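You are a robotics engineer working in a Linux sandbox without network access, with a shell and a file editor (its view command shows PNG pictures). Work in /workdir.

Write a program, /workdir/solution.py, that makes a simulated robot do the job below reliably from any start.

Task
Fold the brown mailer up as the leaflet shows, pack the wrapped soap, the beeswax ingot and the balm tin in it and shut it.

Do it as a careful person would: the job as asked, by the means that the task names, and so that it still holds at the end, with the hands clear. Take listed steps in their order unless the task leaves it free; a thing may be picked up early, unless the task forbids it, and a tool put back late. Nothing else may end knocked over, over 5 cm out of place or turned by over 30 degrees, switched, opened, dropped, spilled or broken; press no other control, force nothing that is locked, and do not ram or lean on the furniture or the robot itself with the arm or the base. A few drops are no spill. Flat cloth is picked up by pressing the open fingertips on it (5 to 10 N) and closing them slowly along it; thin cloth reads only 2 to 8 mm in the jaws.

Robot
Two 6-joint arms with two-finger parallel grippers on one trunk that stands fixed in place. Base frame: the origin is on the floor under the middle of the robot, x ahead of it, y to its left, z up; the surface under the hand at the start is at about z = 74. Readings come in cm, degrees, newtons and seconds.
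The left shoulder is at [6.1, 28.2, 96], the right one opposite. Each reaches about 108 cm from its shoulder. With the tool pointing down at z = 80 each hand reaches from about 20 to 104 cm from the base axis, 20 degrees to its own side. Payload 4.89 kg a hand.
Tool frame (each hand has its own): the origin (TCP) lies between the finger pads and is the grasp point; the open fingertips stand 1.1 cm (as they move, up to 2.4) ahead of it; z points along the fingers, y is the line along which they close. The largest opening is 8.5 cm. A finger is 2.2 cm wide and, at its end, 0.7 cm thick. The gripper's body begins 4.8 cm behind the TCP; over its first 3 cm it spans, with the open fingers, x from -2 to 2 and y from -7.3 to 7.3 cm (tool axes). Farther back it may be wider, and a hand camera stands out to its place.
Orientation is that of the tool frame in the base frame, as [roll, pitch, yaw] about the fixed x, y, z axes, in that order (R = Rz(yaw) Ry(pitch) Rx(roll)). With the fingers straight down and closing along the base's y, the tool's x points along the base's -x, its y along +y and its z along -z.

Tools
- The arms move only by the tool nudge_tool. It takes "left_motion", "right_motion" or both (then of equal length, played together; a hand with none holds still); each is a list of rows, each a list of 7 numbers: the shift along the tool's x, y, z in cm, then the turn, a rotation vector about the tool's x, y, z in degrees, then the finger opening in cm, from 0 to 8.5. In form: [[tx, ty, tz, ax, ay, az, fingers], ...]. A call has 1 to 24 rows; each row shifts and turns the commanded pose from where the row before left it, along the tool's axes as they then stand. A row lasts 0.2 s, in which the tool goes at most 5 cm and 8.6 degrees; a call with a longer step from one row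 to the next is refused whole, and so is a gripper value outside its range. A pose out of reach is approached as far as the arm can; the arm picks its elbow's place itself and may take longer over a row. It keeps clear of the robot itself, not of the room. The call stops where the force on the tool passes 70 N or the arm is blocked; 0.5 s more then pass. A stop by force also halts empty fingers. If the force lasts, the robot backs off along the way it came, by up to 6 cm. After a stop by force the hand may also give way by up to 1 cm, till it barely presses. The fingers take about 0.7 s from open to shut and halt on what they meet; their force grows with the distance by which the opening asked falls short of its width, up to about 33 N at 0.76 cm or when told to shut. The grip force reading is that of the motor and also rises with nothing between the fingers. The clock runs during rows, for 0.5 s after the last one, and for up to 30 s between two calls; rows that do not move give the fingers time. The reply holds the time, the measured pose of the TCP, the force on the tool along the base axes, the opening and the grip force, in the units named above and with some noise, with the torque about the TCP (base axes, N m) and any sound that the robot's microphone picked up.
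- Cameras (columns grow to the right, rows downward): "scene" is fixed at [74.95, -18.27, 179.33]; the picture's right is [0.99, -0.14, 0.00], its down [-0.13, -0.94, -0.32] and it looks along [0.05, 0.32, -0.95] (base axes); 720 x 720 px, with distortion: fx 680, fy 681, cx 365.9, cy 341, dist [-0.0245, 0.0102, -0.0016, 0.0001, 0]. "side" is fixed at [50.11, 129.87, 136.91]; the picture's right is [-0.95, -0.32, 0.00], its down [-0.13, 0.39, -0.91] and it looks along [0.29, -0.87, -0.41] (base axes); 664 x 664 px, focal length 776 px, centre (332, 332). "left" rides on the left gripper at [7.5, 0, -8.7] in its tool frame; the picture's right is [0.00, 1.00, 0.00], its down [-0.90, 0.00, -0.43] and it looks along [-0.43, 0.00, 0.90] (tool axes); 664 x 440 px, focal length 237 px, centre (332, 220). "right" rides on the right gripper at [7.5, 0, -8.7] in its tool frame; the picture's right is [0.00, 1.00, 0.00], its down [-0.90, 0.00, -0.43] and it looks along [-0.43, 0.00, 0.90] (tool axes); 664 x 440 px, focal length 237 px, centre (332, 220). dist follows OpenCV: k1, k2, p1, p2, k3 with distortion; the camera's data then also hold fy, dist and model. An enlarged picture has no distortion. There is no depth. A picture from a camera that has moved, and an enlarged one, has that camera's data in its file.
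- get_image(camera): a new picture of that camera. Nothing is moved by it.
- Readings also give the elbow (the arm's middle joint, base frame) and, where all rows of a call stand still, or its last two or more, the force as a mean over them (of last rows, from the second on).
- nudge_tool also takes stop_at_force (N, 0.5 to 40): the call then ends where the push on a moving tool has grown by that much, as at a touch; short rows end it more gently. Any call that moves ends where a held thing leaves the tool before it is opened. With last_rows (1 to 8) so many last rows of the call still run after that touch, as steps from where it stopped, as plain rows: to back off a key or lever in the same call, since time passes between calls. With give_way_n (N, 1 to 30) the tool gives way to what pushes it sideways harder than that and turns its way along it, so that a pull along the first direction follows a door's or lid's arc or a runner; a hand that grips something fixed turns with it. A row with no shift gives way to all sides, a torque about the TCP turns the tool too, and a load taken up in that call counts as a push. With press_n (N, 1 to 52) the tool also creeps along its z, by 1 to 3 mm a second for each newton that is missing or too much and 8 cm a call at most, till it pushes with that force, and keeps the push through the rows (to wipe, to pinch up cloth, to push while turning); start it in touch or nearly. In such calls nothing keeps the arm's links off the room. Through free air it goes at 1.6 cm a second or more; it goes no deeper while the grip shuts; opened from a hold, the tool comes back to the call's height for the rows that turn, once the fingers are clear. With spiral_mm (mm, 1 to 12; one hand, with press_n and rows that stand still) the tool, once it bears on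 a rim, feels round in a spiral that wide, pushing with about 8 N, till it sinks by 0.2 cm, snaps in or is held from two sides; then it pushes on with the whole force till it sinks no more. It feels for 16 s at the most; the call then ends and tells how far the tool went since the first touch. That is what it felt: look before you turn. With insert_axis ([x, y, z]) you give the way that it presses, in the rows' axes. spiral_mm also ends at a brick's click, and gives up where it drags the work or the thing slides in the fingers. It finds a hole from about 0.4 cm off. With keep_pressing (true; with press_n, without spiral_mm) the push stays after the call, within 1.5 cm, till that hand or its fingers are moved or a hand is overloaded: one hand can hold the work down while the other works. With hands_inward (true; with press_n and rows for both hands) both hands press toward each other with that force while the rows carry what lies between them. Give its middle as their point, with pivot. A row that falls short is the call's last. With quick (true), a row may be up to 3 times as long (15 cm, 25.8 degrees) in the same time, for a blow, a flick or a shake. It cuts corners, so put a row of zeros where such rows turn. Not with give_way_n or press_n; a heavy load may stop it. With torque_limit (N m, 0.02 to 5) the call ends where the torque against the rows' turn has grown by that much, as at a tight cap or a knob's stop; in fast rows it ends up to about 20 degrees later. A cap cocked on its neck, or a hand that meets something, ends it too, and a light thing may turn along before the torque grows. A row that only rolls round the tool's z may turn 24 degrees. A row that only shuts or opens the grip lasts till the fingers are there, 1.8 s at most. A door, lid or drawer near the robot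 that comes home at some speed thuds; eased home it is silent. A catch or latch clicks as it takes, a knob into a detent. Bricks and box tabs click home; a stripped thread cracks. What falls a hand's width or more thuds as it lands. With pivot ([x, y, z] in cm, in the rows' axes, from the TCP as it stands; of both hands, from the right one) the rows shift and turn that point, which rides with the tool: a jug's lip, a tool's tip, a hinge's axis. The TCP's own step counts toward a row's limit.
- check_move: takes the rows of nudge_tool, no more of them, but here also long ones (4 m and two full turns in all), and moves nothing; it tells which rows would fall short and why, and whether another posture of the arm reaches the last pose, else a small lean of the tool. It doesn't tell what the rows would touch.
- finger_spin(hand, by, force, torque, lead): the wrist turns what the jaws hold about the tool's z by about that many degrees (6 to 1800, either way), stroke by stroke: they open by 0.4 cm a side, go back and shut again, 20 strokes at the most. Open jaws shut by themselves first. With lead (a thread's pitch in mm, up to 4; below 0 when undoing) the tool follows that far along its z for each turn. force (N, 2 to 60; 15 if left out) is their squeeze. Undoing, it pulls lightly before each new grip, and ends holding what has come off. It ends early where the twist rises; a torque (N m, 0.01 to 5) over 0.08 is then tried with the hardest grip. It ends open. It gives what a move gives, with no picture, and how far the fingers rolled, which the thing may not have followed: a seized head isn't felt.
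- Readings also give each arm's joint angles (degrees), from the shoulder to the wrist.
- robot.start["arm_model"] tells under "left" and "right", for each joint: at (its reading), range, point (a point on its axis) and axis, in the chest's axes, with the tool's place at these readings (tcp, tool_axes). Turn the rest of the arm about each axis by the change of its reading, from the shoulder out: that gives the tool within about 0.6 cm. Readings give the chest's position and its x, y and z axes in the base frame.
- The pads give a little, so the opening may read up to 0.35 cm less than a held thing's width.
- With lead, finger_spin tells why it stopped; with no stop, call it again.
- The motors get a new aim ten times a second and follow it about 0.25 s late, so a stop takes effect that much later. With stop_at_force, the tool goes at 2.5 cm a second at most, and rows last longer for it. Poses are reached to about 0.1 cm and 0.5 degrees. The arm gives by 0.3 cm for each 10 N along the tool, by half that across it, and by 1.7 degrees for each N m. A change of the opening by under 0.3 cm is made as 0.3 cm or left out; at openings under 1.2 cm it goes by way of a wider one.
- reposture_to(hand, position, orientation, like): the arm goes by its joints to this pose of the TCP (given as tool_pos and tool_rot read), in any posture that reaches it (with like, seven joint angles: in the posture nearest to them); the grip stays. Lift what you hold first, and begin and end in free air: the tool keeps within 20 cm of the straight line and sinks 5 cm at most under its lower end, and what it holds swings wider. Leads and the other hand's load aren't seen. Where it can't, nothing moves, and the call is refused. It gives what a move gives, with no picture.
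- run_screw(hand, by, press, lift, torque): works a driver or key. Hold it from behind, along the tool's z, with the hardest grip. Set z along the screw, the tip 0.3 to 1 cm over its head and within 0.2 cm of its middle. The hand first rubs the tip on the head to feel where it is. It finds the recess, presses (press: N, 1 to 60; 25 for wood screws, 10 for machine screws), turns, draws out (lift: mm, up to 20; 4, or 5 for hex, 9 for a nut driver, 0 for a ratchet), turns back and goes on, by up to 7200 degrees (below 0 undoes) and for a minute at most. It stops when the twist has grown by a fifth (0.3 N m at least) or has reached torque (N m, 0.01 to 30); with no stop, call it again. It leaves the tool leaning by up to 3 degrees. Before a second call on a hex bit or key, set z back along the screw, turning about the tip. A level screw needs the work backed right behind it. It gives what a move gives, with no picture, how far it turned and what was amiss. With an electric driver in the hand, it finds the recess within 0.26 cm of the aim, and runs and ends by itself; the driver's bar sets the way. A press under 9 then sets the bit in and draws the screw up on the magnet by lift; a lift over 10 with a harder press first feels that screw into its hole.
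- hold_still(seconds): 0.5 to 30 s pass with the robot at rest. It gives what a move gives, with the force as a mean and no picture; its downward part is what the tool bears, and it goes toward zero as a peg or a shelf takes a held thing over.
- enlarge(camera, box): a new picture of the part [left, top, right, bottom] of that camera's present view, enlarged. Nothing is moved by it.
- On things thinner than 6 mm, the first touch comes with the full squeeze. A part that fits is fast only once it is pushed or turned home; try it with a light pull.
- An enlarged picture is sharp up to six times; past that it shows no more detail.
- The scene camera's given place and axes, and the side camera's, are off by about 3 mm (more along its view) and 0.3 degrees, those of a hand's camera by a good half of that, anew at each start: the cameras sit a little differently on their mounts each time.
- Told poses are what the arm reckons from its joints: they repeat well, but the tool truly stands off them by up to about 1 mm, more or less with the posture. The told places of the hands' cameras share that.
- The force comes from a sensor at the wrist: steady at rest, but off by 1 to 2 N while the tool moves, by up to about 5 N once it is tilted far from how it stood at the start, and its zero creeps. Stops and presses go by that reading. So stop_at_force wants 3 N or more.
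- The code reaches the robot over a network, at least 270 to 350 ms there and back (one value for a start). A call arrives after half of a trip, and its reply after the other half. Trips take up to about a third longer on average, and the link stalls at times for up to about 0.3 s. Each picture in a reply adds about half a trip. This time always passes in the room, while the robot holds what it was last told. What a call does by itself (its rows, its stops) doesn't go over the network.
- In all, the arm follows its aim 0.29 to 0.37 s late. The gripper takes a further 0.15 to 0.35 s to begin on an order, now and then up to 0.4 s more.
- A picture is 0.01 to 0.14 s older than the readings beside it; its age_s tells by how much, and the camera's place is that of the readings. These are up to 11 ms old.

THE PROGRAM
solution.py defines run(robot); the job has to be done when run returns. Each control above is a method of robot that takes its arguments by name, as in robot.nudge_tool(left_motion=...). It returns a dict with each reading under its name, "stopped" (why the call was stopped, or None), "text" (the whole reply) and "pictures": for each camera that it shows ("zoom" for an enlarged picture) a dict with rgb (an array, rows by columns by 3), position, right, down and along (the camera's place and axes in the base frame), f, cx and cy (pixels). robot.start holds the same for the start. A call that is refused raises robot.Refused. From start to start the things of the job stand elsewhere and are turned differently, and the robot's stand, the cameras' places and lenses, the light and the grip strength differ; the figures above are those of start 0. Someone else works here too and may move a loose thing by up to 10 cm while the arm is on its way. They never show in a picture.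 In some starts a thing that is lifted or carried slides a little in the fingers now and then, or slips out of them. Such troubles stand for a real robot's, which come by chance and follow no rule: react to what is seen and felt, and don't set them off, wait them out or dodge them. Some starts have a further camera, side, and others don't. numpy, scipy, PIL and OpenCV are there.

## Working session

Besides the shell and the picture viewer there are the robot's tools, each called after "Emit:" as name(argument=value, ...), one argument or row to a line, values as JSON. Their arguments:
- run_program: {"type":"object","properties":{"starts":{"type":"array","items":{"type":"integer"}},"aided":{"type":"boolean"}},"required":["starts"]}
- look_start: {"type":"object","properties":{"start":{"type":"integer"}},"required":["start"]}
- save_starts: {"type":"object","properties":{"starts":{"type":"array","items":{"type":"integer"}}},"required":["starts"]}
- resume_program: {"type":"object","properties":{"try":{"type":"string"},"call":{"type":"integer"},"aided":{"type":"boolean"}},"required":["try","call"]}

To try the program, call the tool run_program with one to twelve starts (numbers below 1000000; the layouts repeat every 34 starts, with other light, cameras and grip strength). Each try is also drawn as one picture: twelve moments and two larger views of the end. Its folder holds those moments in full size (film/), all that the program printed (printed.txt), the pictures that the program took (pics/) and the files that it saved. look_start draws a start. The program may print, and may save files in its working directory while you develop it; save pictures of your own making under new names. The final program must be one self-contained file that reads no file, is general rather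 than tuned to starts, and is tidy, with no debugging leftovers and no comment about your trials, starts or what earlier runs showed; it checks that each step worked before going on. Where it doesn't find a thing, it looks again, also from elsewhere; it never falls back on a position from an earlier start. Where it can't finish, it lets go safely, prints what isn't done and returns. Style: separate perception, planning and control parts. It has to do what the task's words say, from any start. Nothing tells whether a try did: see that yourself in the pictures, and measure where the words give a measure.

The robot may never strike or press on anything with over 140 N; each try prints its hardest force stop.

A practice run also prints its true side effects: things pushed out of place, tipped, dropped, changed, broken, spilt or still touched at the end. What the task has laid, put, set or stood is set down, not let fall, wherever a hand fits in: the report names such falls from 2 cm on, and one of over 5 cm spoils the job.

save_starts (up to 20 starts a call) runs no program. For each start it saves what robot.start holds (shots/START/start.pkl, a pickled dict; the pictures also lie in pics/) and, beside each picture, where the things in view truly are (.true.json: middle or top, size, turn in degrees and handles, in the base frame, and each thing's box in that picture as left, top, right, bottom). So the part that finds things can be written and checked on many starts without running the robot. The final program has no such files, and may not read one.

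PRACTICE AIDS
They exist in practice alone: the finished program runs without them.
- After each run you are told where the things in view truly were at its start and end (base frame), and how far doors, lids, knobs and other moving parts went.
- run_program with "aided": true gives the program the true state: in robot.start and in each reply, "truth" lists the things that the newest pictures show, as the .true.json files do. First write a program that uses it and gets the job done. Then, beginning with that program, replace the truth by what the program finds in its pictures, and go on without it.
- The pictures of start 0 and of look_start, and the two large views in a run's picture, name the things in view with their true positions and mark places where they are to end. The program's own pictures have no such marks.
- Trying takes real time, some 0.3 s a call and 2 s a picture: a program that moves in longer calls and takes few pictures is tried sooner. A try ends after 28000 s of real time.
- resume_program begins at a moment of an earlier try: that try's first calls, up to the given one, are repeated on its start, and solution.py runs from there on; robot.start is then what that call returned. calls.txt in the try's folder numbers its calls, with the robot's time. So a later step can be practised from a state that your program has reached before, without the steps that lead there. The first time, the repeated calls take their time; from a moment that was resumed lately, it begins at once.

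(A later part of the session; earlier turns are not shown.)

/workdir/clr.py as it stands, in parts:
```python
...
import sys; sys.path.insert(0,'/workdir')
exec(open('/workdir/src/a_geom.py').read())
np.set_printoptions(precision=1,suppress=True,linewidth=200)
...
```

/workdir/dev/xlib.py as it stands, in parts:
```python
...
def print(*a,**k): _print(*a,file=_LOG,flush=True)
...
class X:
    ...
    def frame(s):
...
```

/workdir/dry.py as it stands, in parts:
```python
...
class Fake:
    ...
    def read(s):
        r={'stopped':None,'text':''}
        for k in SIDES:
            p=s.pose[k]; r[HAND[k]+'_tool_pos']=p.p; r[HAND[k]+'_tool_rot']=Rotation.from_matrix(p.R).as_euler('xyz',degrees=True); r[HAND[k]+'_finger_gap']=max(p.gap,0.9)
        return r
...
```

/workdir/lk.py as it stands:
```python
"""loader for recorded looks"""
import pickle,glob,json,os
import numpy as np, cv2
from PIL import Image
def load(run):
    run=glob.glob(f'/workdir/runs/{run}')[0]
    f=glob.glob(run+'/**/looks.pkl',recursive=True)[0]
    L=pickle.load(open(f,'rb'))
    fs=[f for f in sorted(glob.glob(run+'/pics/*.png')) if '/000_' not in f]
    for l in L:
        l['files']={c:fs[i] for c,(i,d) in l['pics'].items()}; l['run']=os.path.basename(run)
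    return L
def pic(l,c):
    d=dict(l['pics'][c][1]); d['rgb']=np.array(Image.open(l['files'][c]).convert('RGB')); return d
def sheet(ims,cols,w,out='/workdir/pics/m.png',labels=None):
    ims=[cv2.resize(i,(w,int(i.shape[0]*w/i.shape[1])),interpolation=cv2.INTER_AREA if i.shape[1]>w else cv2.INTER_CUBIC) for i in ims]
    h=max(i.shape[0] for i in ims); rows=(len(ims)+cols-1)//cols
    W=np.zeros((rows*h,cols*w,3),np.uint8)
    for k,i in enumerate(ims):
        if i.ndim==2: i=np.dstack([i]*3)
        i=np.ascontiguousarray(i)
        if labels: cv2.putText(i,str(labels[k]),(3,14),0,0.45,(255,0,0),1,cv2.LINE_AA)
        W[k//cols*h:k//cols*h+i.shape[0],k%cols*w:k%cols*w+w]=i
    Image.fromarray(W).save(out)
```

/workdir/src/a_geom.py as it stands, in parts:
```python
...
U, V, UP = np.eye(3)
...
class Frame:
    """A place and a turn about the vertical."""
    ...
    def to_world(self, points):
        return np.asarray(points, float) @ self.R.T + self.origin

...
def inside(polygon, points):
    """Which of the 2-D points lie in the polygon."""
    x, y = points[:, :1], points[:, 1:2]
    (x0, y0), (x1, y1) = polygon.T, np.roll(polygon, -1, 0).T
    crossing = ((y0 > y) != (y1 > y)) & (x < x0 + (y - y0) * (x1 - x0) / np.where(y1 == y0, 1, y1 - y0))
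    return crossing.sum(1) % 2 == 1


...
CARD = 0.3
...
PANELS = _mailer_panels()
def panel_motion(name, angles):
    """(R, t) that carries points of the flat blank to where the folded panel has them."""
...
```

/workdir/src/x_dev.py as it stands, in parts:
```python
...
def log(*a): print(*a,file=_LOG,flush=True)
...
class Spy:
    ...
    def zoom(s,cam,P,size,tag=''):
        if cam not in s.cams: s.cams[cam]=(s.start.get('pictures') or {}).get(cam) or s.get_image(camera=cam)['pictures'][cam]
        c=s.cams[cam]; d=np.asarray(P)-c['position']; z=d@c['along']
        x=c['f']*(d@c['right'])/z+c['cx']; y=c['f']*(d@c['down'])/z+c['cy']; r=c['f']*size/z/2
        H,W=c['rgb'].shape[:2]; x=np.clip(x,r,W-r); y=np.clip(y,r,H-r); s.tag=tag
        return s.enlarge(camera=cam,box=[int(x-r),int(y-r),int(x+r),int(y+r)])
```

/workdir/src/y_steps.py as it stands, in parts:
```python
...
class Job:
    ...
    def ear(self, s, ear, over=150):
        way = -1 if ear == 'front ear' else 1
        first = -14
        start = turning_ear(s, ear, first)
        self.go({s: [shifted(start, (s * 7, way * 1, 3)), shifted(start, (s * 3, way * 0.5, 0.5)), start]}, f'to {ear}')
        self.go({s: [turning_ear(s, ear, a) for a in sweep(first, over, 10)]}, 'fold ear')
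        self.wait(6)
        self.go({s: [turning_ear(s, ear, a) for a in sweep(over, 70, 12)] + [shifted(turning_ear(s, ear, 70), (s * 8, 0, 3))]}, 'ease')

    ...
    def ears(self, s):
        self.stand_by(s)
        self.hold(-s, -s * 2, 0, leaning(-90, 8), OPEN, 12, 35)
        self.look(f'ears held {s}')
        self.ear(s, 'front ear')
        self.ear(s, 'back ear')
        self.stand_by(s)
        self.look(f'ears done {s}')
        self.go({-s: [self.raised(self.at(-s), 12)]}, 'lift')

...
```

View /workdir/pics/m.png

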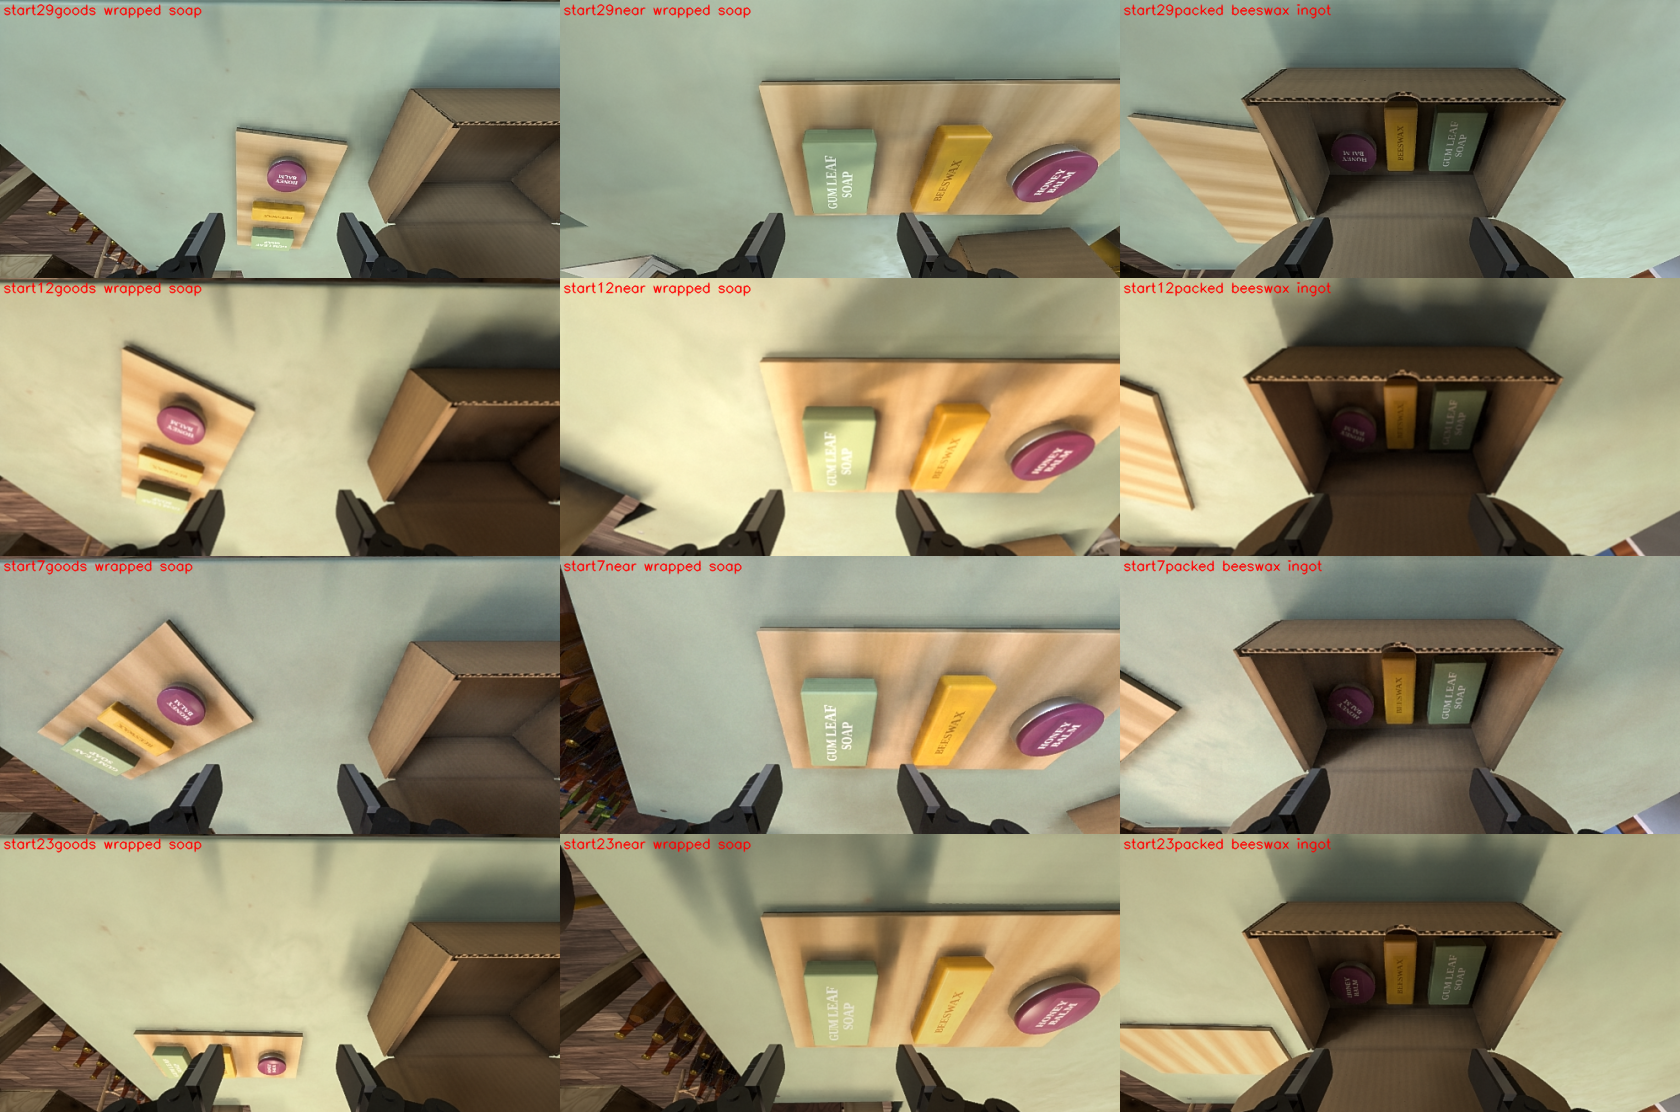

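```bash
cd /workdir; cat > src/d_see.py <<'E'


# ============================================================================
# Perception: flat-faced models are fitted to colour edges in the pictures
# ============================================================================

Slab = namedtuple("Slab", "R t outline thickness")
Contour = namedtuple("Contour", "slab local points normals free")

# Weights on log(red, green, blue) under which a thing stands out from what lies around it.
WARM = np.array([1.0, 0.0, -1.0])


def mailer_model(frame, angles):
    motions = {name: panel_motion(name, angles) for name in PANELS}
    return {name: Slab(frame.R @ R, frame.to_world(t), PANELS[name].outline, CARD) for name, (R, t) in motions.items()}


class View:
    """A picture with its camera; `mount` corrects the camera's place (cm) and turn (degrees) in its own axes."""

    def __init__(self, camera, picture, mount, gap=None):
        self.camera, self.picture, self.gap = camera, picture, gap
        self.logs = np.log(cv2.GaussianBlur(np.asarray(picture["rgb"], np.float32), (0, 0), 0.9) + 20)
        self.remount(mount)

    def remount(self, mount):
        axes = np.column_stack([self.picture[key] for key in ("right", "down", "along")])
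        self.eye = self.picture["position"] + axes @ mount[:3]
        self.axes = axes @ Rotation.from_rotvec(mount[3:], degrees=True).as_matrix()

    def project(self, points):
        """Columns, rows and whether the picture shows the points."""
        picture = self.picture
        x, y, z = np.moveaxis((points - self.eye) @ self.axes, -1, 0)
        x, y = x / np.maximum(z, 1), y / np.maximum(z, 1)
        if "dist" in picture:
            k1, k2, p1, p2, k3 = picture["dist"][:5]
            r = x * x + y * y
            radial = 1 + r * (k1 + r * (k2 + r * k3))
            x, y = x * radial + 2 * p1 * x * y + p2 * (r + 2 * x * x), y * radial + p1 * (r + 2 * y * y) + 2 * p2 * x * y
        column, row = picture["cx"] + picture["f"] * x, picture["cy"] + picture.get("fy", picture["f"]) * y
        height, width = self.logs.shape[:2]
        shown = (z > 1) & (column > 1) & (column < width - 2) & (row > 1) & (row < height - 2)
        if self.gap is not None:
            aside, jaw = np.abs(x), self.gap / 25
            shown &= (y < 0.06 + 0.6 * np.maximum(aside - jaw - 0.3, 0)) | ((aside < jaw - 0.1) & (y < 0.55))
        return column, row, shown

    def sample(self, image, points):
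        """The image's values where it shows the points, and nan elsewhere."""
        column, row, shown = self.project(points)
        return np.where(shown, ndimage.map_coordinates(image, [row, column], order=1, mode="nearest"), np.nan)


def rim(outline, spacing):
    """Points spread along an outline, with its outward normals there."""
    sides = np.roll(outline, -1, 0) - outline
    lengths = np.linalg.norm(sides, axis=1)
    ends = np.cumsum(lengths)
    along = np.arange(spacing / 2, ends[-1], spacing)
    i = np.searchsorted(ends, along)
    tangents = sides[i] / lengths[i, None]
    winding = np.sign((outline[:, 0] * sides[:, 1] - outline[:, 1] * sides[:, 0]).sum())
    return outline[i] + tangents * (along - ends[i] + lengths[i])[:, None], winding * tangents[:, ::-1] * [1, -1]


def first_hit(slabs, eye, points):
    """How far behind each point the line of sight first meets a slab (below 0: in front of it)."""
    share = np.full(len(points), np.inf)
    for slab in slabs:
        start, rays = (eye - slab.t) @ slab.R, (points - eye) @ slab.R
        with np.errstate(divide="ignore"):
            cut = (slab.thickness / 2 - start[2]) / rays[:, 2]
        near = np.flatnonzero((cut > 0) & (cut < share))
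        near = near[inside(slab.outline, start + rays[near] * cut[near, None])]
        share[near] = cut[near]
    return (share - 1) * np.linalg.norm(points - eye, axis=1)


def contour(model, eye, spacing=0.5, screens=()):
    """The edges that bound the model's slabs as seen from the eye; `free` ones have no slab behind them."""
    parts = []
    for index, slab in enumerate(model.values()):
        flat, outward = (np.column_stack([a, np.zeros(len(a))]) for a in rim(slab.outline, spacing))
        rays = flat + UP * slab.thickness / 2 - (eye - slab.t) @ slab.R
        normals = np.cross(np.cross(UP, outward), rays)
        normals *= np.copysign(1 / np.linalg.norm(normals, axis=1), (normals * outward).sum(1))[:, None]
        local = flat + np.outer(normals[:, 2] > 0, UP * slab.thickness)
        parts.append((np.full(len(flat), index), local, local @ slab.R.T + slab.t, normals @ slab.R.T))
    slab, local, points, normals = map(np.concatenate, zip(*parts))
    behind = first_hit(model.values(), eye, points + 0.25 * normals)
    seen = (behind > 1.5) & (first_hit(screens, eye, points) > -0.3)
    return Contour(slab[seen], local[seen], points[seen], normals[seen], np.isinf(behind[seen]))


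def edge_profiles(view, edges, tint, offsets):
    """For each contour point, how strongly the picture shows an edge between successive offsets along its normal."""
    points = edges.points[:, None] + offsets[:, None] * edges.normals[:, None]
    fall = -np.diff(view.sample(view.logs @ tint, points), axis=1)
    return np.nan_to_num(np.maximum(fall - 0.015, 0) / 0.25) * edges.free[:, None]


def fit(build, start, spread, views, tint, windows=(0.8, 0.4, 0.2, 0.12), screens=()):
    """The parameters, near `start`, for which the contours of build(parameters) lie best on the views' edges."""
    start, spread = np.asarray(start, float), np.asarray(spread, float)
    params = start.copy()
    for window in windows:
        offsets = np.linspace(-2.5, 2.5, 21) * window
        between = (offsets[1:] + offsets[:-1]) / 2
        model = build(params)
        nudged = [list(build(params + 1e-3 * step).values()) for step in np.diag(spread)]
        motions = [(np.array([s.R for s in slabs]), np.array([s.t for s in slabs])) for slabs in nudged]
        profiles, slopes = [], []
        for view in views:
            edges = contour(model, view.eye, screens=screens)
            profiles.append(edge_profiles(view, edges, tint, offsets))
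            moved = [np.einsum("nij,nj->ni", R[edges.slab], edges.local) + t[edges.slab] for R, t in motions]
            slopes.append(np.column_stack([((m - edges.points) * edges.normals).sum(1) / 1e-3 for m in moved]))
        profiles, slopes = np.vstack(profiles), np.vstack(slopes)
        step, gone = np.zeros(len(params)), (params - start) / spread
        for _ in range(8):
            votes = profiles * np.exp(-0.5 * ((between - (slopes @ step)[:, None]) / window) ** 2)
            mass = votes.sum(1) + 1e-9
            weighted = slopes.T * np.minimum(mass, 1) / (0.3 ** 2 + window ** 2)
            step = np.linalg.solve(weighted @ slopes + np.eye(len(params)), weighted @ (votes @ between / mass) - gone)
        params = params + step * spread
    return params
E
cat > pt.py <<'E'
import sys,time
exec(open('/workdir/src/a_geom.py').read()); exec(open('/workdir/src/d_see.py').read())
from lk import *
np.set_printoptions(precision=2,suppress=True,linewidth=200)
def short(k): return k if isinstance(k,str) else 'LR'[k[1]>0]+k[0].replace('front ','f').replace('back ','b')
def views(l,cams=('left','right','zoom'),mounts=None):
    return [View(c,pic(l,c),(mounts or {}).get(c,np.zeros(6)),{'left':l['hands'][-1][2],'right':l['hands'][1][2]}.get(c)) for c in cams if c in l['pics']]
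def draw(v,model,k=2,screens=()):
    im=cv2.resize(v.picture['rgb'],None,fx=k,fy=k,interpolation=cv2.INTER_CUBIC)
    e=contour(model,v.eye,screens=screens); x,y,ok=v.project(e.points)
    for a,b,f in zip(x[ok],y[ok],e.free[ok]): cv2.circle(im,(int(((a+.5)*k-.5)*16),int(((b+.5)*k-.5)*16)),18,(255,0,0) if f else (0,80,255),-1,cv2.LINE_AA,4)
    return im
RUNS=['046_start29','046_start12','046_start16','046_start7','046_start15','046_start23']
E
cat > /tmp/t1.py <<'E'
exec(open('/workdir/pt.py').read())
for r in RUNS:
    L=load(r)
    for l in L:
        if l['tag'] in('calibrate0','calibrate1','over cage','placed'):
            o=f"{r[4:]} {l['tag']:11s}"; T=np.array(l['frame'])[[0,1,3]]
            for cams in (['left'],['right'],['zoom'],['left','right']):
                t=time.time()
                p=fit(lambda p:mailer_model(Frame(p[0],p[1],74,p[2]),{}),T+[.5,-.5,1.5],[2,2,5],views(l,cams),WARM)
                o+=f' {p-T}'
            print(o,round(time.time()-t,2))
l=load('046_start7')[1]; v=views(l,['zoom'])[0]; T=np.array(l['frame'])[[0,1,3]]
p=fit(lambda p:mailer_model(Frame(p[0],p[1],74,p[2]),{}),T,[2,2,5],[v],WARM)
Image.fromarray(draw(v,mailer_model(Frame(p[0],p[1],74,p[2]),{}))).save('/workdir/pics/m.png')
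E
python3 -c "exec(open('/tmp/t1.py').read())"
```

```text
start29 calibrate0  [-0.15  0.19 -0.39] [-0.24 -0.08  0.35] [-0.81  0.96 -0.28] [-0.25 -0.03  0.23] 0.09
start29 calibrate1  [-0.13  0.01 -0.49] [-0.08 -0.12  0.01] [-0.82  0.95 -0.29] [-0.1  -0.04 -0.21] 0.09
start29 over cage   [ 0.04  0.31 -0.44] [-0.17 -0.19  0.18] [-0.81  0.94 -0.27] [-0.25 -0.03  0.49] 0.09
start29 placed      [-0.37  0.2  -0.29] [ 0.09 -0.17  0.39] [-1.07  1.05 -0.32] [ 0.01 -0.23  0.64] 0.09
start12 calibrate0  [-0.5   0.19  0.33] [-0.49 -0.03  0.64] [-0.14  0.71  0.1 ] [-0.52  0.02  0.66] 0.09
start12 calibrate1  [ 0.52 -0.3  -0.51] [-0.18 -0.15  0.02] [-0.13  0.71  0.12] [-0.21 -0.2   0.07] 0.1
start12 over cage   [-0.06  0.4  -0.26] [-0.32 -0.11  0.12] [-0.13  0.74  0.02] [-0.44  0.2   0.88] 0.09
start12 placed      [-0.62 -0.68 -0.23] [ 0.01 -0.2   0.04] [-0.24  0.75  0.1 ] [-0.24 -0.42  0.7 ] 0.1
start16 calibrate0  [-0.27  0.21 -0.16] [-0.17 -0.57  0.26] [-0.75  0.17 -0.36] [-0.23 -0.53  0.46] 0.09
start16 calibrate1  [-0.08 -0.22 -0.28] [-0.3  -0.29  0.22] [-0.76  0.2  -0.42] [-0.13 -0.2  -0.18] 0.09
start16 over cage   [-0.12  0.01 -0.17] [-0.25 -0.42 -0.1 ] [-0.84 -0.18  0.11] [-0.17  0.01 -0.29] 0.09
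start16 placed      [-0.2  -0.06 -0.32] [-0.54 -1.07  0.46] [-0.82 -0.22  0.3 ] [-0.29  0.   -0.52] 0.09
start7 calibrate0  [-0.38 -0.   -0.06] [-0.49 -0.42  0.82] [ 0.24 -0.55 -0.01] [-0.51 -0.38  0.87] 0.09
start7 calibrate1  [-0.26 -0.01  0.11] [-0.3   0.03  0.33] [ 0.24 -0.55 -0.01] [-0.27  0.01  0.23] 0.1
start7 over cage   [ 0.11  0.17 -0.17] [-0.37  0.05  0.25] [ 0.24 -0.53 -0.23] [0.13 0.16 0.03] 0.09
start7 placed      [-0.42  0.18 -0.33] [-0.28 -0.26  0.38] [ 0.09 -0.34 -0.27] [-0.26 -0.18  0.23] 0.1
start15 calibrate0  [-0.02  0.37 -0.32] [ 0.15 -0.4  -0.03] [-0.47 -0.54  0.38] [-0.04  0.36 -0.35] 0.09
start15 calibrate1  [-0.16  0.18  0.06] [-0.1  -0.12  0.06] [-0.48 -0.61  0.59] [-0.17  0.09  0.15] 0.09
start15 over cage   [-0.04  0.46 -0.08] [ 0.02 -0.27  0.11] [-0.49 -0.61  0.65] [-0.16  0.45 -0.29] 0.1
start15 placed      [0.1  0.44 0.01] [-0.24 -0.23  0.16] [-0.42 -0.59  0.55] [-0.05  0.5  -0.28] 0.09
start23 calibrate0  [-0.52  0.19 -0.62] [-0.11 -0.24  0.45] [-0.52 -1.07  0.3 ] [-0.44  0.15 -0.08] 0.09
start23 calibrate1  [ 0.2  -0.07  0.38] [-0.11 -0.04  0.13] [-0.51 -1.07  0.3 ] [-0.07  0.02 -0.  ] 0.09
start23 over cage   [-0.04  0.08  0.1 ] [ 0.05 -0.22  0.18] [-0.52 -1.06  0.33] [-0.09 -0.05  0.09] 0.09
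start23 placed      [0.07 0.06 0.16] [-0.3  -0.22  0.16] [-0.53 -0.93  0.16] [-0.16  0.09 -0.2 ] 0.09
```

View /workdir/pics/m.png

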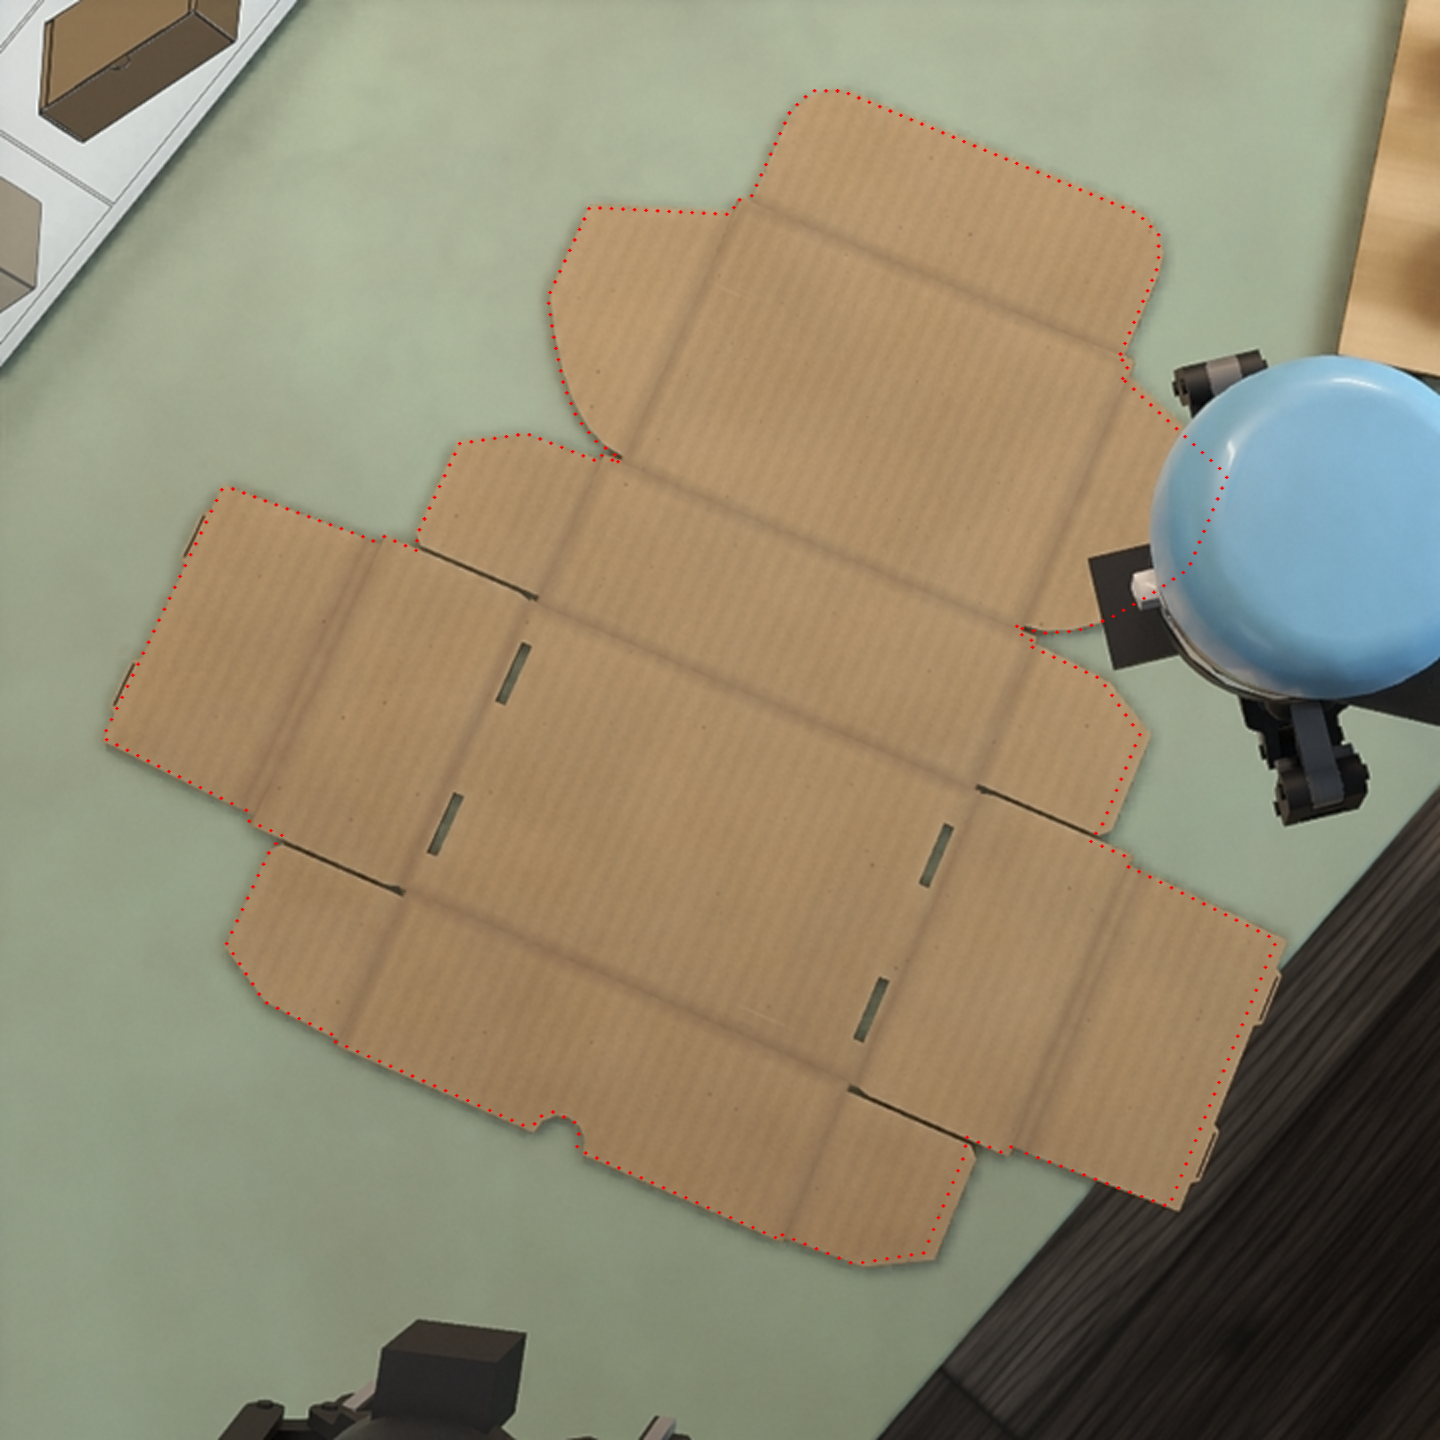

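```bash
cd /workdir; python3 - <<'E'
p='src/d_see.py'; s=open(p).read()
s=s[:s.index("def fit(")]+'''def fit(build, start, spread, views, tint, windows=(0.8, 0.4, 0.2, 0.12), screens=(), cameras=()):
    """The parameters, near `start`, for which the contours of build(parameters) lie best on the views' edges.

    The last parameters are the mounts of the given cameras, six for each.
    """
    start, spread = np.asarray(start, float), np.asarray(spread, float)
    params, own = start.copy(), len(start) - 6 * len(cameras)
    for window in windows:
        offsets = np.linspace(-2.5, 2.5, 21) * window
        between = (offsets[1:] + offsets[:-1]) / 2
        model = build(params[:own])
        nudged = [build(params[:own] + 1e-3 * step).values() for step in np.eye(own)]
        motions = [(np.array([s.R for s in slabs]), np.array([s.t for s in slabs])) for slabs in nudged]
        profiles, slopes = [], []
        for view in views:
            if cameras:
                view.remount(params[own:].reshape(-1, 6)[cameras.index(view.camera)])
            edges = contour(model, view.eye, screens=screens)
            profiles.append(edge_profiles(view, edges, tint, offsets))
            moved = [np.einsum("nij,nj->ni", R[edges.slab], edges.local) + t[edges.slab] for R, t in motions]
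            swing = np.radians(np.cross(edges.points - view.eye, edges.normals))
            by_mount = -np.hstack([edges.normals @ view.axes, swing @ view.axes])
            slopes.append(np.column_stack([((m - edges.points) * edges.normals).sum(1) / 1e-3 for m in moved]
                                          + [by_mount * (camera == view.camera) for camera in cameras]))
        profiles, slopes = np.vstack(profiles), np.vstack(slopes) * spread
        step, gone = np.zeros(len(params)), (params - start) / spread
        for _ in range(8):
            votes = profiles * np.exp(-0.5 * ((between - (slopes @ step)[:, None]) / window) ** 2)
            mass = votes.sum(1) + 1e-9
            weighted = slopes.T * np.minimum(mass, 1) / (0.3 ** 2 + window ** 2)
            step = np.linalg.solve(weighted @ slopes + np.eye(len(params)), weighted @ (votes @ between / mass) - gone)
        params = params + step * spread
    return params
'''
open(p,'w').write(s)
E
cat >> pt.py <<'E'
CAMS=('left','right','zoom')
MS=[.18,.18,.18,.18,.18,.18]*2+[.3,.3,.6,.3,.3,.3]
def calib(L,tags=('calibrate0','calibrate1','over cage'),sp=(2,2,5)):
    ls=[[l for l in L if l['tag']==t][0] for t in tags]; T=np.array(ls[0]['frame'])[[0,1,3]]
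    ls=[l for l in ls if np.abs(np.array(l['frame'])[[0,1,3]]-T).max()<.6]
    vs=[v for l in ls for v in views(l)]
    p=fit(lambda p:mailer_model(Frame(p[0],p[1],74,p[2]),{}),np.r_[T,np.zeros(18)],[*sp,*MS],vs,WARM,(1,.8,.4,.2,.12,.12),cameras=CAMS)
    m=dict(zip(CAMS,p[3:].reshape(3,6)))
    for v in vs: v.remount(m[v.camera])
    return p[:3],T,m,vs
E
cat > /tmp/t2.py <<'E'
exec(open('/workdir/pt.py').read())
res={}
for r in RUNS+['045_start19','045_start25','045_start4','045_start12','045_start16','045_start29']:
    L=load(r); p,T,m,vs=calib(L); print(r,p-T,*m.values())
    p,T,m,vs=calib(L,sp=(.03,.03,.1))
    model=mailer_model(Frame(p[0],p[1],74,p[2]),{}); names=list(model)
    for v in vs:
        e=contour(model,v.eye); off=np.linspace(-.6,.6,25); b=(off[1:]+off[:-1])/2
        P=edge_profiles(v,e,WARM,off); ms=P.sum(1); d=P@b/(ms+1e-9)
        for i in np.flatnonzero(ms>.6):
            n=names[e.slab[i]]; n=n if isinstance(n,str) else n[0]; n=n.replace('front ear','back ear')
            loc=e.local[i]; key=(n,round(abs(loc[0])/1.5)*1.5,round(abs(loc[1])/1.5)*1.5)
            res.setdefault(key,{}).setdefault(v.camera=='zoom',[]).append(d[i])
for k,v in sorted(res.items()): print(k,*[f'{np.median(v.get(z,[np.nan])):.2f}' for z in (False,True)],end=' | ')
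E
python3 -c "exec(open('/tmp/t2.py').read())"
```

```text
046_start29 [-0.13 -0.03 -0.11] [-0.06  0.1   0.03 -0.05  0.02 -0.04] [ 0.05 -0.09  0.02 -0.02 -0.01  0.02] [ 0.21 -0.07  0.7  -0.06  0.45  0.01]
046_start12 [-0.34 -0.    0.27] [ 0.05  0.19  0.12 -0.06  0.08 -0.03] [ 0.03 -0.04 -0.02  0.02  0.02 -0.03] [ 0.01 -0.04  0.72  0.17  0.23 -0.06]
046_start16 [-0.09 -0.04 -0.13] [ 0.01  0.06  0.11 -0.06  0.06 -0.02] [ 0.1   0.1  -0.1  -0.06  0.09  0.06] [-0.04 -0.01  0.75  0.15 -0.28 -0.02]
046_start7 [-0.14 -0.06  0.18] [-0.07  0.12 -0.07 -0.03 -0.03 -0.05] [ 0.12  0.08  0.15 -0.05 -0.01  0.01] [-0.17  0.21  0.81 -0.24 -0.1  -0.05]
046_start15 [-0.06  0.21  0.  ] [-0.16 -0.06  0.11 -0.05 -0.03 -0.03] [ 0.08  0.06 -0.05 -0.02  0.05  0.  ] [-0.07  0.09  0.94 -0.12 -0.28  0.25]
046_start23 [-0.01 -0.08  0.26] [-0.06 -0.11  0.02  0.02  0.01  0.02] [ 0.03  0.06 -0.02 -0.08  0.04 -0.02] [-0.03 -0.2   1.24  0.26  0.41 -0.13]
045_start19 [-0.15  0.1  -0.09] [-0.01 -0.06  0.12  0.02  0.04  0.04] [ 0.04 -0.02  0.04  0.01 -0.01 -0.01] [ 0.01 -0.02  0.37  0.35  0.1   0.1 ]
045_start25 [-0.24  0.05  0.04] [ 0.    0.05  0.   -0.04 -0.    0.03] [ 0.09 -0.    0.01  0.    0.03  0.02] [-0.01  0.17  0.76 -0.35 -0.15 -0.06]
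045_start4 [-0.07 -0.34  0.18] [-0.03 -0.04  0.06 -0.03  0.02 -0.01] [ 0.08  0.11 -0.07 -0.08  0.08  0.05] [-0.24 -0.08  0.11  0.3  -0.08 -0.11]
045_start12 [-0.36 -0.01  0.27] [ 0.06  0.18  0.12 -0.06  0.08 -0.02] [ 0.01 -0.04 -0.03  0.02  0.01 -0.03] [ 0.02 -0.04  0.72  0.17  0.24 -0.06]
045_start16 [-0.08 -0.02 -0.14] [ 0.02  0.06  0.11 -0.06  0.06 -0.02] [ 0.1   0.09 -0.11 -0.06  0.1   0.07] [-0.04 -0.    0.76  0.14 -0.28 -0.02]
045_start29 [-0.13 -0.03 -0.11] [-0.06  0.1   0.04 -0.05  0.02 -0.04] [ 0.05 -0.09  0.02 -0.02 -0.01  0.02] [ 0.21 -0.07  0.7  -0.06  0.45  0.02]
('back', 10.5, 13.5) -0.12 0.28 | ('back ear', 10.5, 13.5) 0.01 0.01 | ('back ear', 12.0, 13.5) -0.03 -0.05 | ('back ear', 13.5, 12.0) -0.01 -0.02 | ('back ear', 13.5, 13.5) -0.07 -0.09 | ('back ear', 15.0, 7.5) 0.08 0.12 | ('back ear', 15.0, 9.0) 0.09 0.13 | ('back ear', 15.0, 10.5) 0.09 0.13 | ('back ear', 15.0, 12.0) 0.05 0.06 | ('flap', 0.0, 31.5) -0.06 -0.10 | ('flap', 1.5, 31.5) -0.07 -0.09 | ('flap', 3.0, 31.5) -0.06 -0.10 | ('flap', 4.5, 31.5) -0.06 -0.10 | ('flap', 6.0, 31.5) -0.06 -0.10 | ('flap', 7.5, 31.5) -0.13 -0.17 | ('flap', 9.0, 25.5) -0.04 0.00 | ('flap', 9.0, 27.0) -0.03 0.01 | ('flap', 9.0, 28.5) -0.01 0.01 | ('flap', 9.0, 30.0) -0.09 -0.07 | ('flap', 9.0, 31.5) -0.14 -0.16 | ('front', 0.0, 12.0) -0.02 -0.03 | ('front', 1.5, 12.0) -0.04 0.00 | ('front', 1.5, 13.5) 0.01 -0.01 | ('front', 3.0, 13.5) 0.02 -0.00 | ('front', 4.5, 13.5) 0.02 -0.01 | ('front', 6.0, 13.5) 0.03 -0.01 | ('front', 7.5, 13.5) 0.06 -0.01 | ('front', 9.0, 13.5) 0.06 -0.01 | ('front', 10.5, 13.5) -0.01 -0.05 | ('inner', 18.0, 6.0) 0.01 -0.01 | ('inner', 19.5, 6.0) 0.03 0.01 | ('inner', 21.0, 6.0) 0.05 0.03 | ('inner', 22.5, 6.0) 0.08 0.04 | ('inner', 24.0, 0.0) 0.03 0.02 | ('inner', 24.0, 1.5) 0.05 0.03 | ('inner',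 24.0, 3.0) 0.28 0.25 | ('inner', 24.0, 4.5) 0.17 0.10 | ('inner', 24.0, 6.0) 0.08 0.03 | ('lid', 9.0, 25.5) -0.03 0.06 | ('outer', 15.0, 6.0) -0.07 nan | ('outer', 16.5, 6.0) 0.03 0.06 | ('top', 18.0, 6.0) -0.00 -0.00 | ('wing', 9.0, 25.5) -0.04 0.02 | ('wing', 10.5, 13.5) -0.05 -0.04 | ('wing', 10.5, 24.0) -0.00 0.02 | ('wing', 12.0, 13.5) -0.08 -0.06 | ('wing', 12.0, 15.0) -0.07 -0.04 | ('wing', 12.0, 24.0) -0.01 0.03 | ('wing', 13.5, 15.0) -0.08 -0.04 | ('wing', 13.5, 16.5) -0.01 0.01 | ('wing', 13.5, 22.5) -0.00 0.04 | ('wing', 13.5, 24.0) -0.00 0.03 | ('wing', 15.0, 18.0) -0.02 0.00 | ('wing', 15.0, 19.5) 0.02 0.06 | ('wing', 15.0, 21.0) 0.02 0.06 | ('wing', 15.0, 22.5) 0.00 0.05 | 
```

```bash
cd /workdir; cat > /tmp/t2.py <<'E'
exec(open('/workdir/pt.py').read())
res={}
MS[14]=0.01;MS[2]=MS[8]=0.01
for r in RUNS+['045_start19','045_start25','045_start4']:
    L=load(r)
    p,T,m,vs=calib(L,sp=(.03,.03,.1))
    model=mailer_model(Frame(p[0],p[1],74,p[2]),{}); names=list(model)
    for v in vs:
        e=contour(model,v.eye,.25); off=np.linspace(-.7,.7,29); b=(off[1:]+off[:-1])/2
        P=edge_profiles(v,e,WARM,off); ms=P.sum(1); d=P@b/(ms+1e-9)
        for i in np.flatnonzero(ms>.6):
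            n=names[e.slab[i]]; n=n if isinstance(n,str) else n[0]
            loc=e.local[i]; key=(n,round(abs(loc[0])),round(abs(loc[1])))
            res.setdefault(key,{}).setdefault(v.camera=='zoom',[]).append(d[i])
for k,v in sorted(res.items()): print(*k,*[f'{100*np.median(v.get(z,[np.nan])):.0f}' for z in (False,True)],end=' | ')
E
python3 -c "exec(open('/tmp/t2.py').read())"; python3 - <<'E'
from lk import *
L=load('046_start7'); T={}
for l in L[:5]: T.update(l['truth'])
for k,v in T.items():
    if 'right' not in k: print(v)
E
```

```text
back 10 13 -8 43 | back ear 10 13 0 8 | back ear 11 13 -1 6 | back ear 12 13 -2 3 | back ear 13 13 -7 -2 | back ear 14 12 -3 5 | back ear 14 13 -7 1 | back ear 15 11 4 12 | back ear 15 12 2 9 | back ear 16 7 1 10 | back ear 16 8 10 15 | back ear 16 9 10 13 | back ear 16 10 10 16 | back ear 16 11 11 16 | flap 0 32 -2 6 | flap 1 32 -2 6 | flap 2 32 -3 6 | flap 3 32 -4 6 | flap 4 32 -2 7 | flap 5 32 -1 7 | flap 6 32 -2 7 | flap 7 32 -15 1 | flap 8 31 -22 -7 | flap 8 32 -18 1 | flap 9 26 -8 1 | flap 9 27 -7 3 | flap 9 28 -6 4 | flap 9 29 -6 7 | flap 9 30 -13 2 | front 0 12 -5 4 | front 1 12 -4 5 | front 1 13 -3 11 | front 2 13 3 11 | front 3 13 2 10 | front 4 13 2 11 | front 5 13 2 10 | front 6 13 2 11 | front 7 13 6 10 | front 8 13 3 10 | front 9 13 6 10 | front 10 13 4 9 | front ear 10 13 7 16 | front ear 11 13 0 7 | front ear 12 13 -3 4 | front ear 13 13 -8 -1 | front ear 14 12 2 8 | front ear 14 13 -2 5 | front ear 15 11 8 15 | front ear 15 12 5 12 | front ear 16 7 12 9 | front ear 16 8 9 16 | front ear 16 9 7 12 | front ear 16 10 10 14 | front ear 16 11 12 13 | inner 18 6 1 3 | inner 19 6 1 4 | inner 20 6 2 6 | inner 21 6 3 7 | inner 22 6 7 9 | inner 23 6 8 9 | inner 24 0 13 4 | inner 24 1 10 6 | inner 24 2 15 9 | inner 24 3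 32 29 | inner 24 4 31 28 | inner 24 5 10 7 | inner 24 6 10 7 | lid 9 25 -9 8 | lid 9 26 -4 10 | outer 15 6 -7 nan | outer 16 6 3 11 | outer 17 6 -6 7 | top 17 6 -3 7 | top 18 6 0 2 | wing 9 25 -3 12 | wing 10 14 -11 -5 | wing 10 24 2 12 | wing 10 25 3 12 | wing 11 14 -6 -6 | wing 11 24 4 13 | wing 12 14 -11 -9 | wing 12 15 -6 -4 | wing 12 24 2 14 | wing 13 15 -7 -6 | wing 13 16 -1 0 | wing 13 23 3 14 | wing 13 24 3 13 | wing 14 17 0 1 | wing 14 18 -1 -0 | wing 14 23 2 13 | wing 15 18 -4 -2 | wing 15 19 3 8 | wing 15 20 -0 9 | wing 15 21 3 9 | wing 15 22 7 9 | wing 15 23 2 11 | {'name': 'brown mailer', 'centre': [60.6, 22.0, 74.2], 'size': [20.6, 12.8, 0.3], 'yaw': -89.0, 'tilt': 0, 'foot_top_z': [74.0, 74.3]}
{'name': 'wrapped soap', 'centre': [77.1, -26.0, 75.8], 'size': [7.4, 4.8, 1.9], 'yaw': -150.0, 'tilt': 0, 'foot_top_z': [74.9, 76.8]}
{'name': 'brown mailer inside', 'top': [61.0, 22.1, 74.3], 'size': [16.2, 10.1], 'yaw': -89.0}
{'name': 'beeswax ingot', 'centre': [73.0, -18.9, 75.7], 'size': [8.0, 3.2, 1.6], 'yaw': -150.0, 'tilt': 0, 'foot_top_z': [74.9, 76.5]}
{'name': 'balm tin', 'centre': [68.9, -11.8, 75.7], 'size': [5.0, 5.0, 1.7], 'yaw': -150.0, 'tilt': 0, 'foot_top_z': [74.9, 76.6]}
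{'name': 'brown mailer front wall', 'centre': [50.8, 21.9, 74.1], 'moves': 'turns', 'axis': [-0.01, 1.0, 0.0], 'pivot': [54.2, 22.0, 74.1], 'now': -0.0, 'shut_open': [90.0, 0.0]}
{'name': 'order board', 'centre': [73.0, -18.9, 74.4], 'size': [13.0, 26.0, 0.9], 'yaw': -150.0, 'tilt': 0, 'foot_top_z': [74.0, 74.9]}
{'name': 'brown mailer back wall', 'centre': [70.4, 22.1, 74.2], 'moves': 'turns', 'axis': [0.01, -1.0, 0.0], 'pivot': [67.0, 22.1, 74.2], 'now': -0.0, 'shut_open': [90.0, 0.0]}
{'name': 'brown mailer left front ear', 'centre': [50.8, 34.8, 74.1], 'handles': [[51.2, 37.1, 74.0]], 'moves': 'turns', 'axis': [1.0, 0.01, 0.0], 'pivot': [50.6, 31.9, 74.1], 'now': -1.6, 'shut_open': [90.0, 0.0]}
{'name': 'brown mailer left outer wall', 'centre': [60.5, 35.8, 74.2], 'moves': 'turns', 'axis': [1.0, 0.01, 0.0], 'pivot': [60.5, 32.4, 74.2], 'now': 0.0, 'shut_open': [90.0, 0.0]}
{'name': 'brown mailer lid', 'centre': [85.2, 10.4, 74.1], 'moves': 'turns', 'axis': [-0.95, -0.33, 0.0], 'pivot': [83.1, 16.3, 74.1], 'now': -0.0, 'shut_open': [90.0, 0.0]}
{'name': 'brown mailer tuck flap', 'centre': [88.2, 1.7, 74.1], 'handles': [[88.9, -0.5, 74.1]], 'moves': 'turns', 'axis': [-0.95, -0.33, 0.0], 'pivot': [87.2, 4.6, 74.1], 'now': -0.0, 'shut_open': [90.0, 0.0]}
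{'name': 'brown mailer left wall top', 'centre': [60.4, 39.5, 74.2], 'moves': 'turns', 'axis': [1.0, 0.01, 0.0], 'pivot': [60.4, 39.2, 74.2], 'now': 0.0, 'shut_open': [90.0, 0.0]}
{'name': 'brown mailer left inner wall', 'centre': [60.4, 43.2, 74.2], 'handles': [[60.4, 45.8, 74.2]], 'moves': 'turns', 'axis': [1.0, 0.01, 0.0], 'pivot': [60.4, 39.9, 74.2], 'now': 0.0, 'shut_open': [90.0, 0.0]}
```

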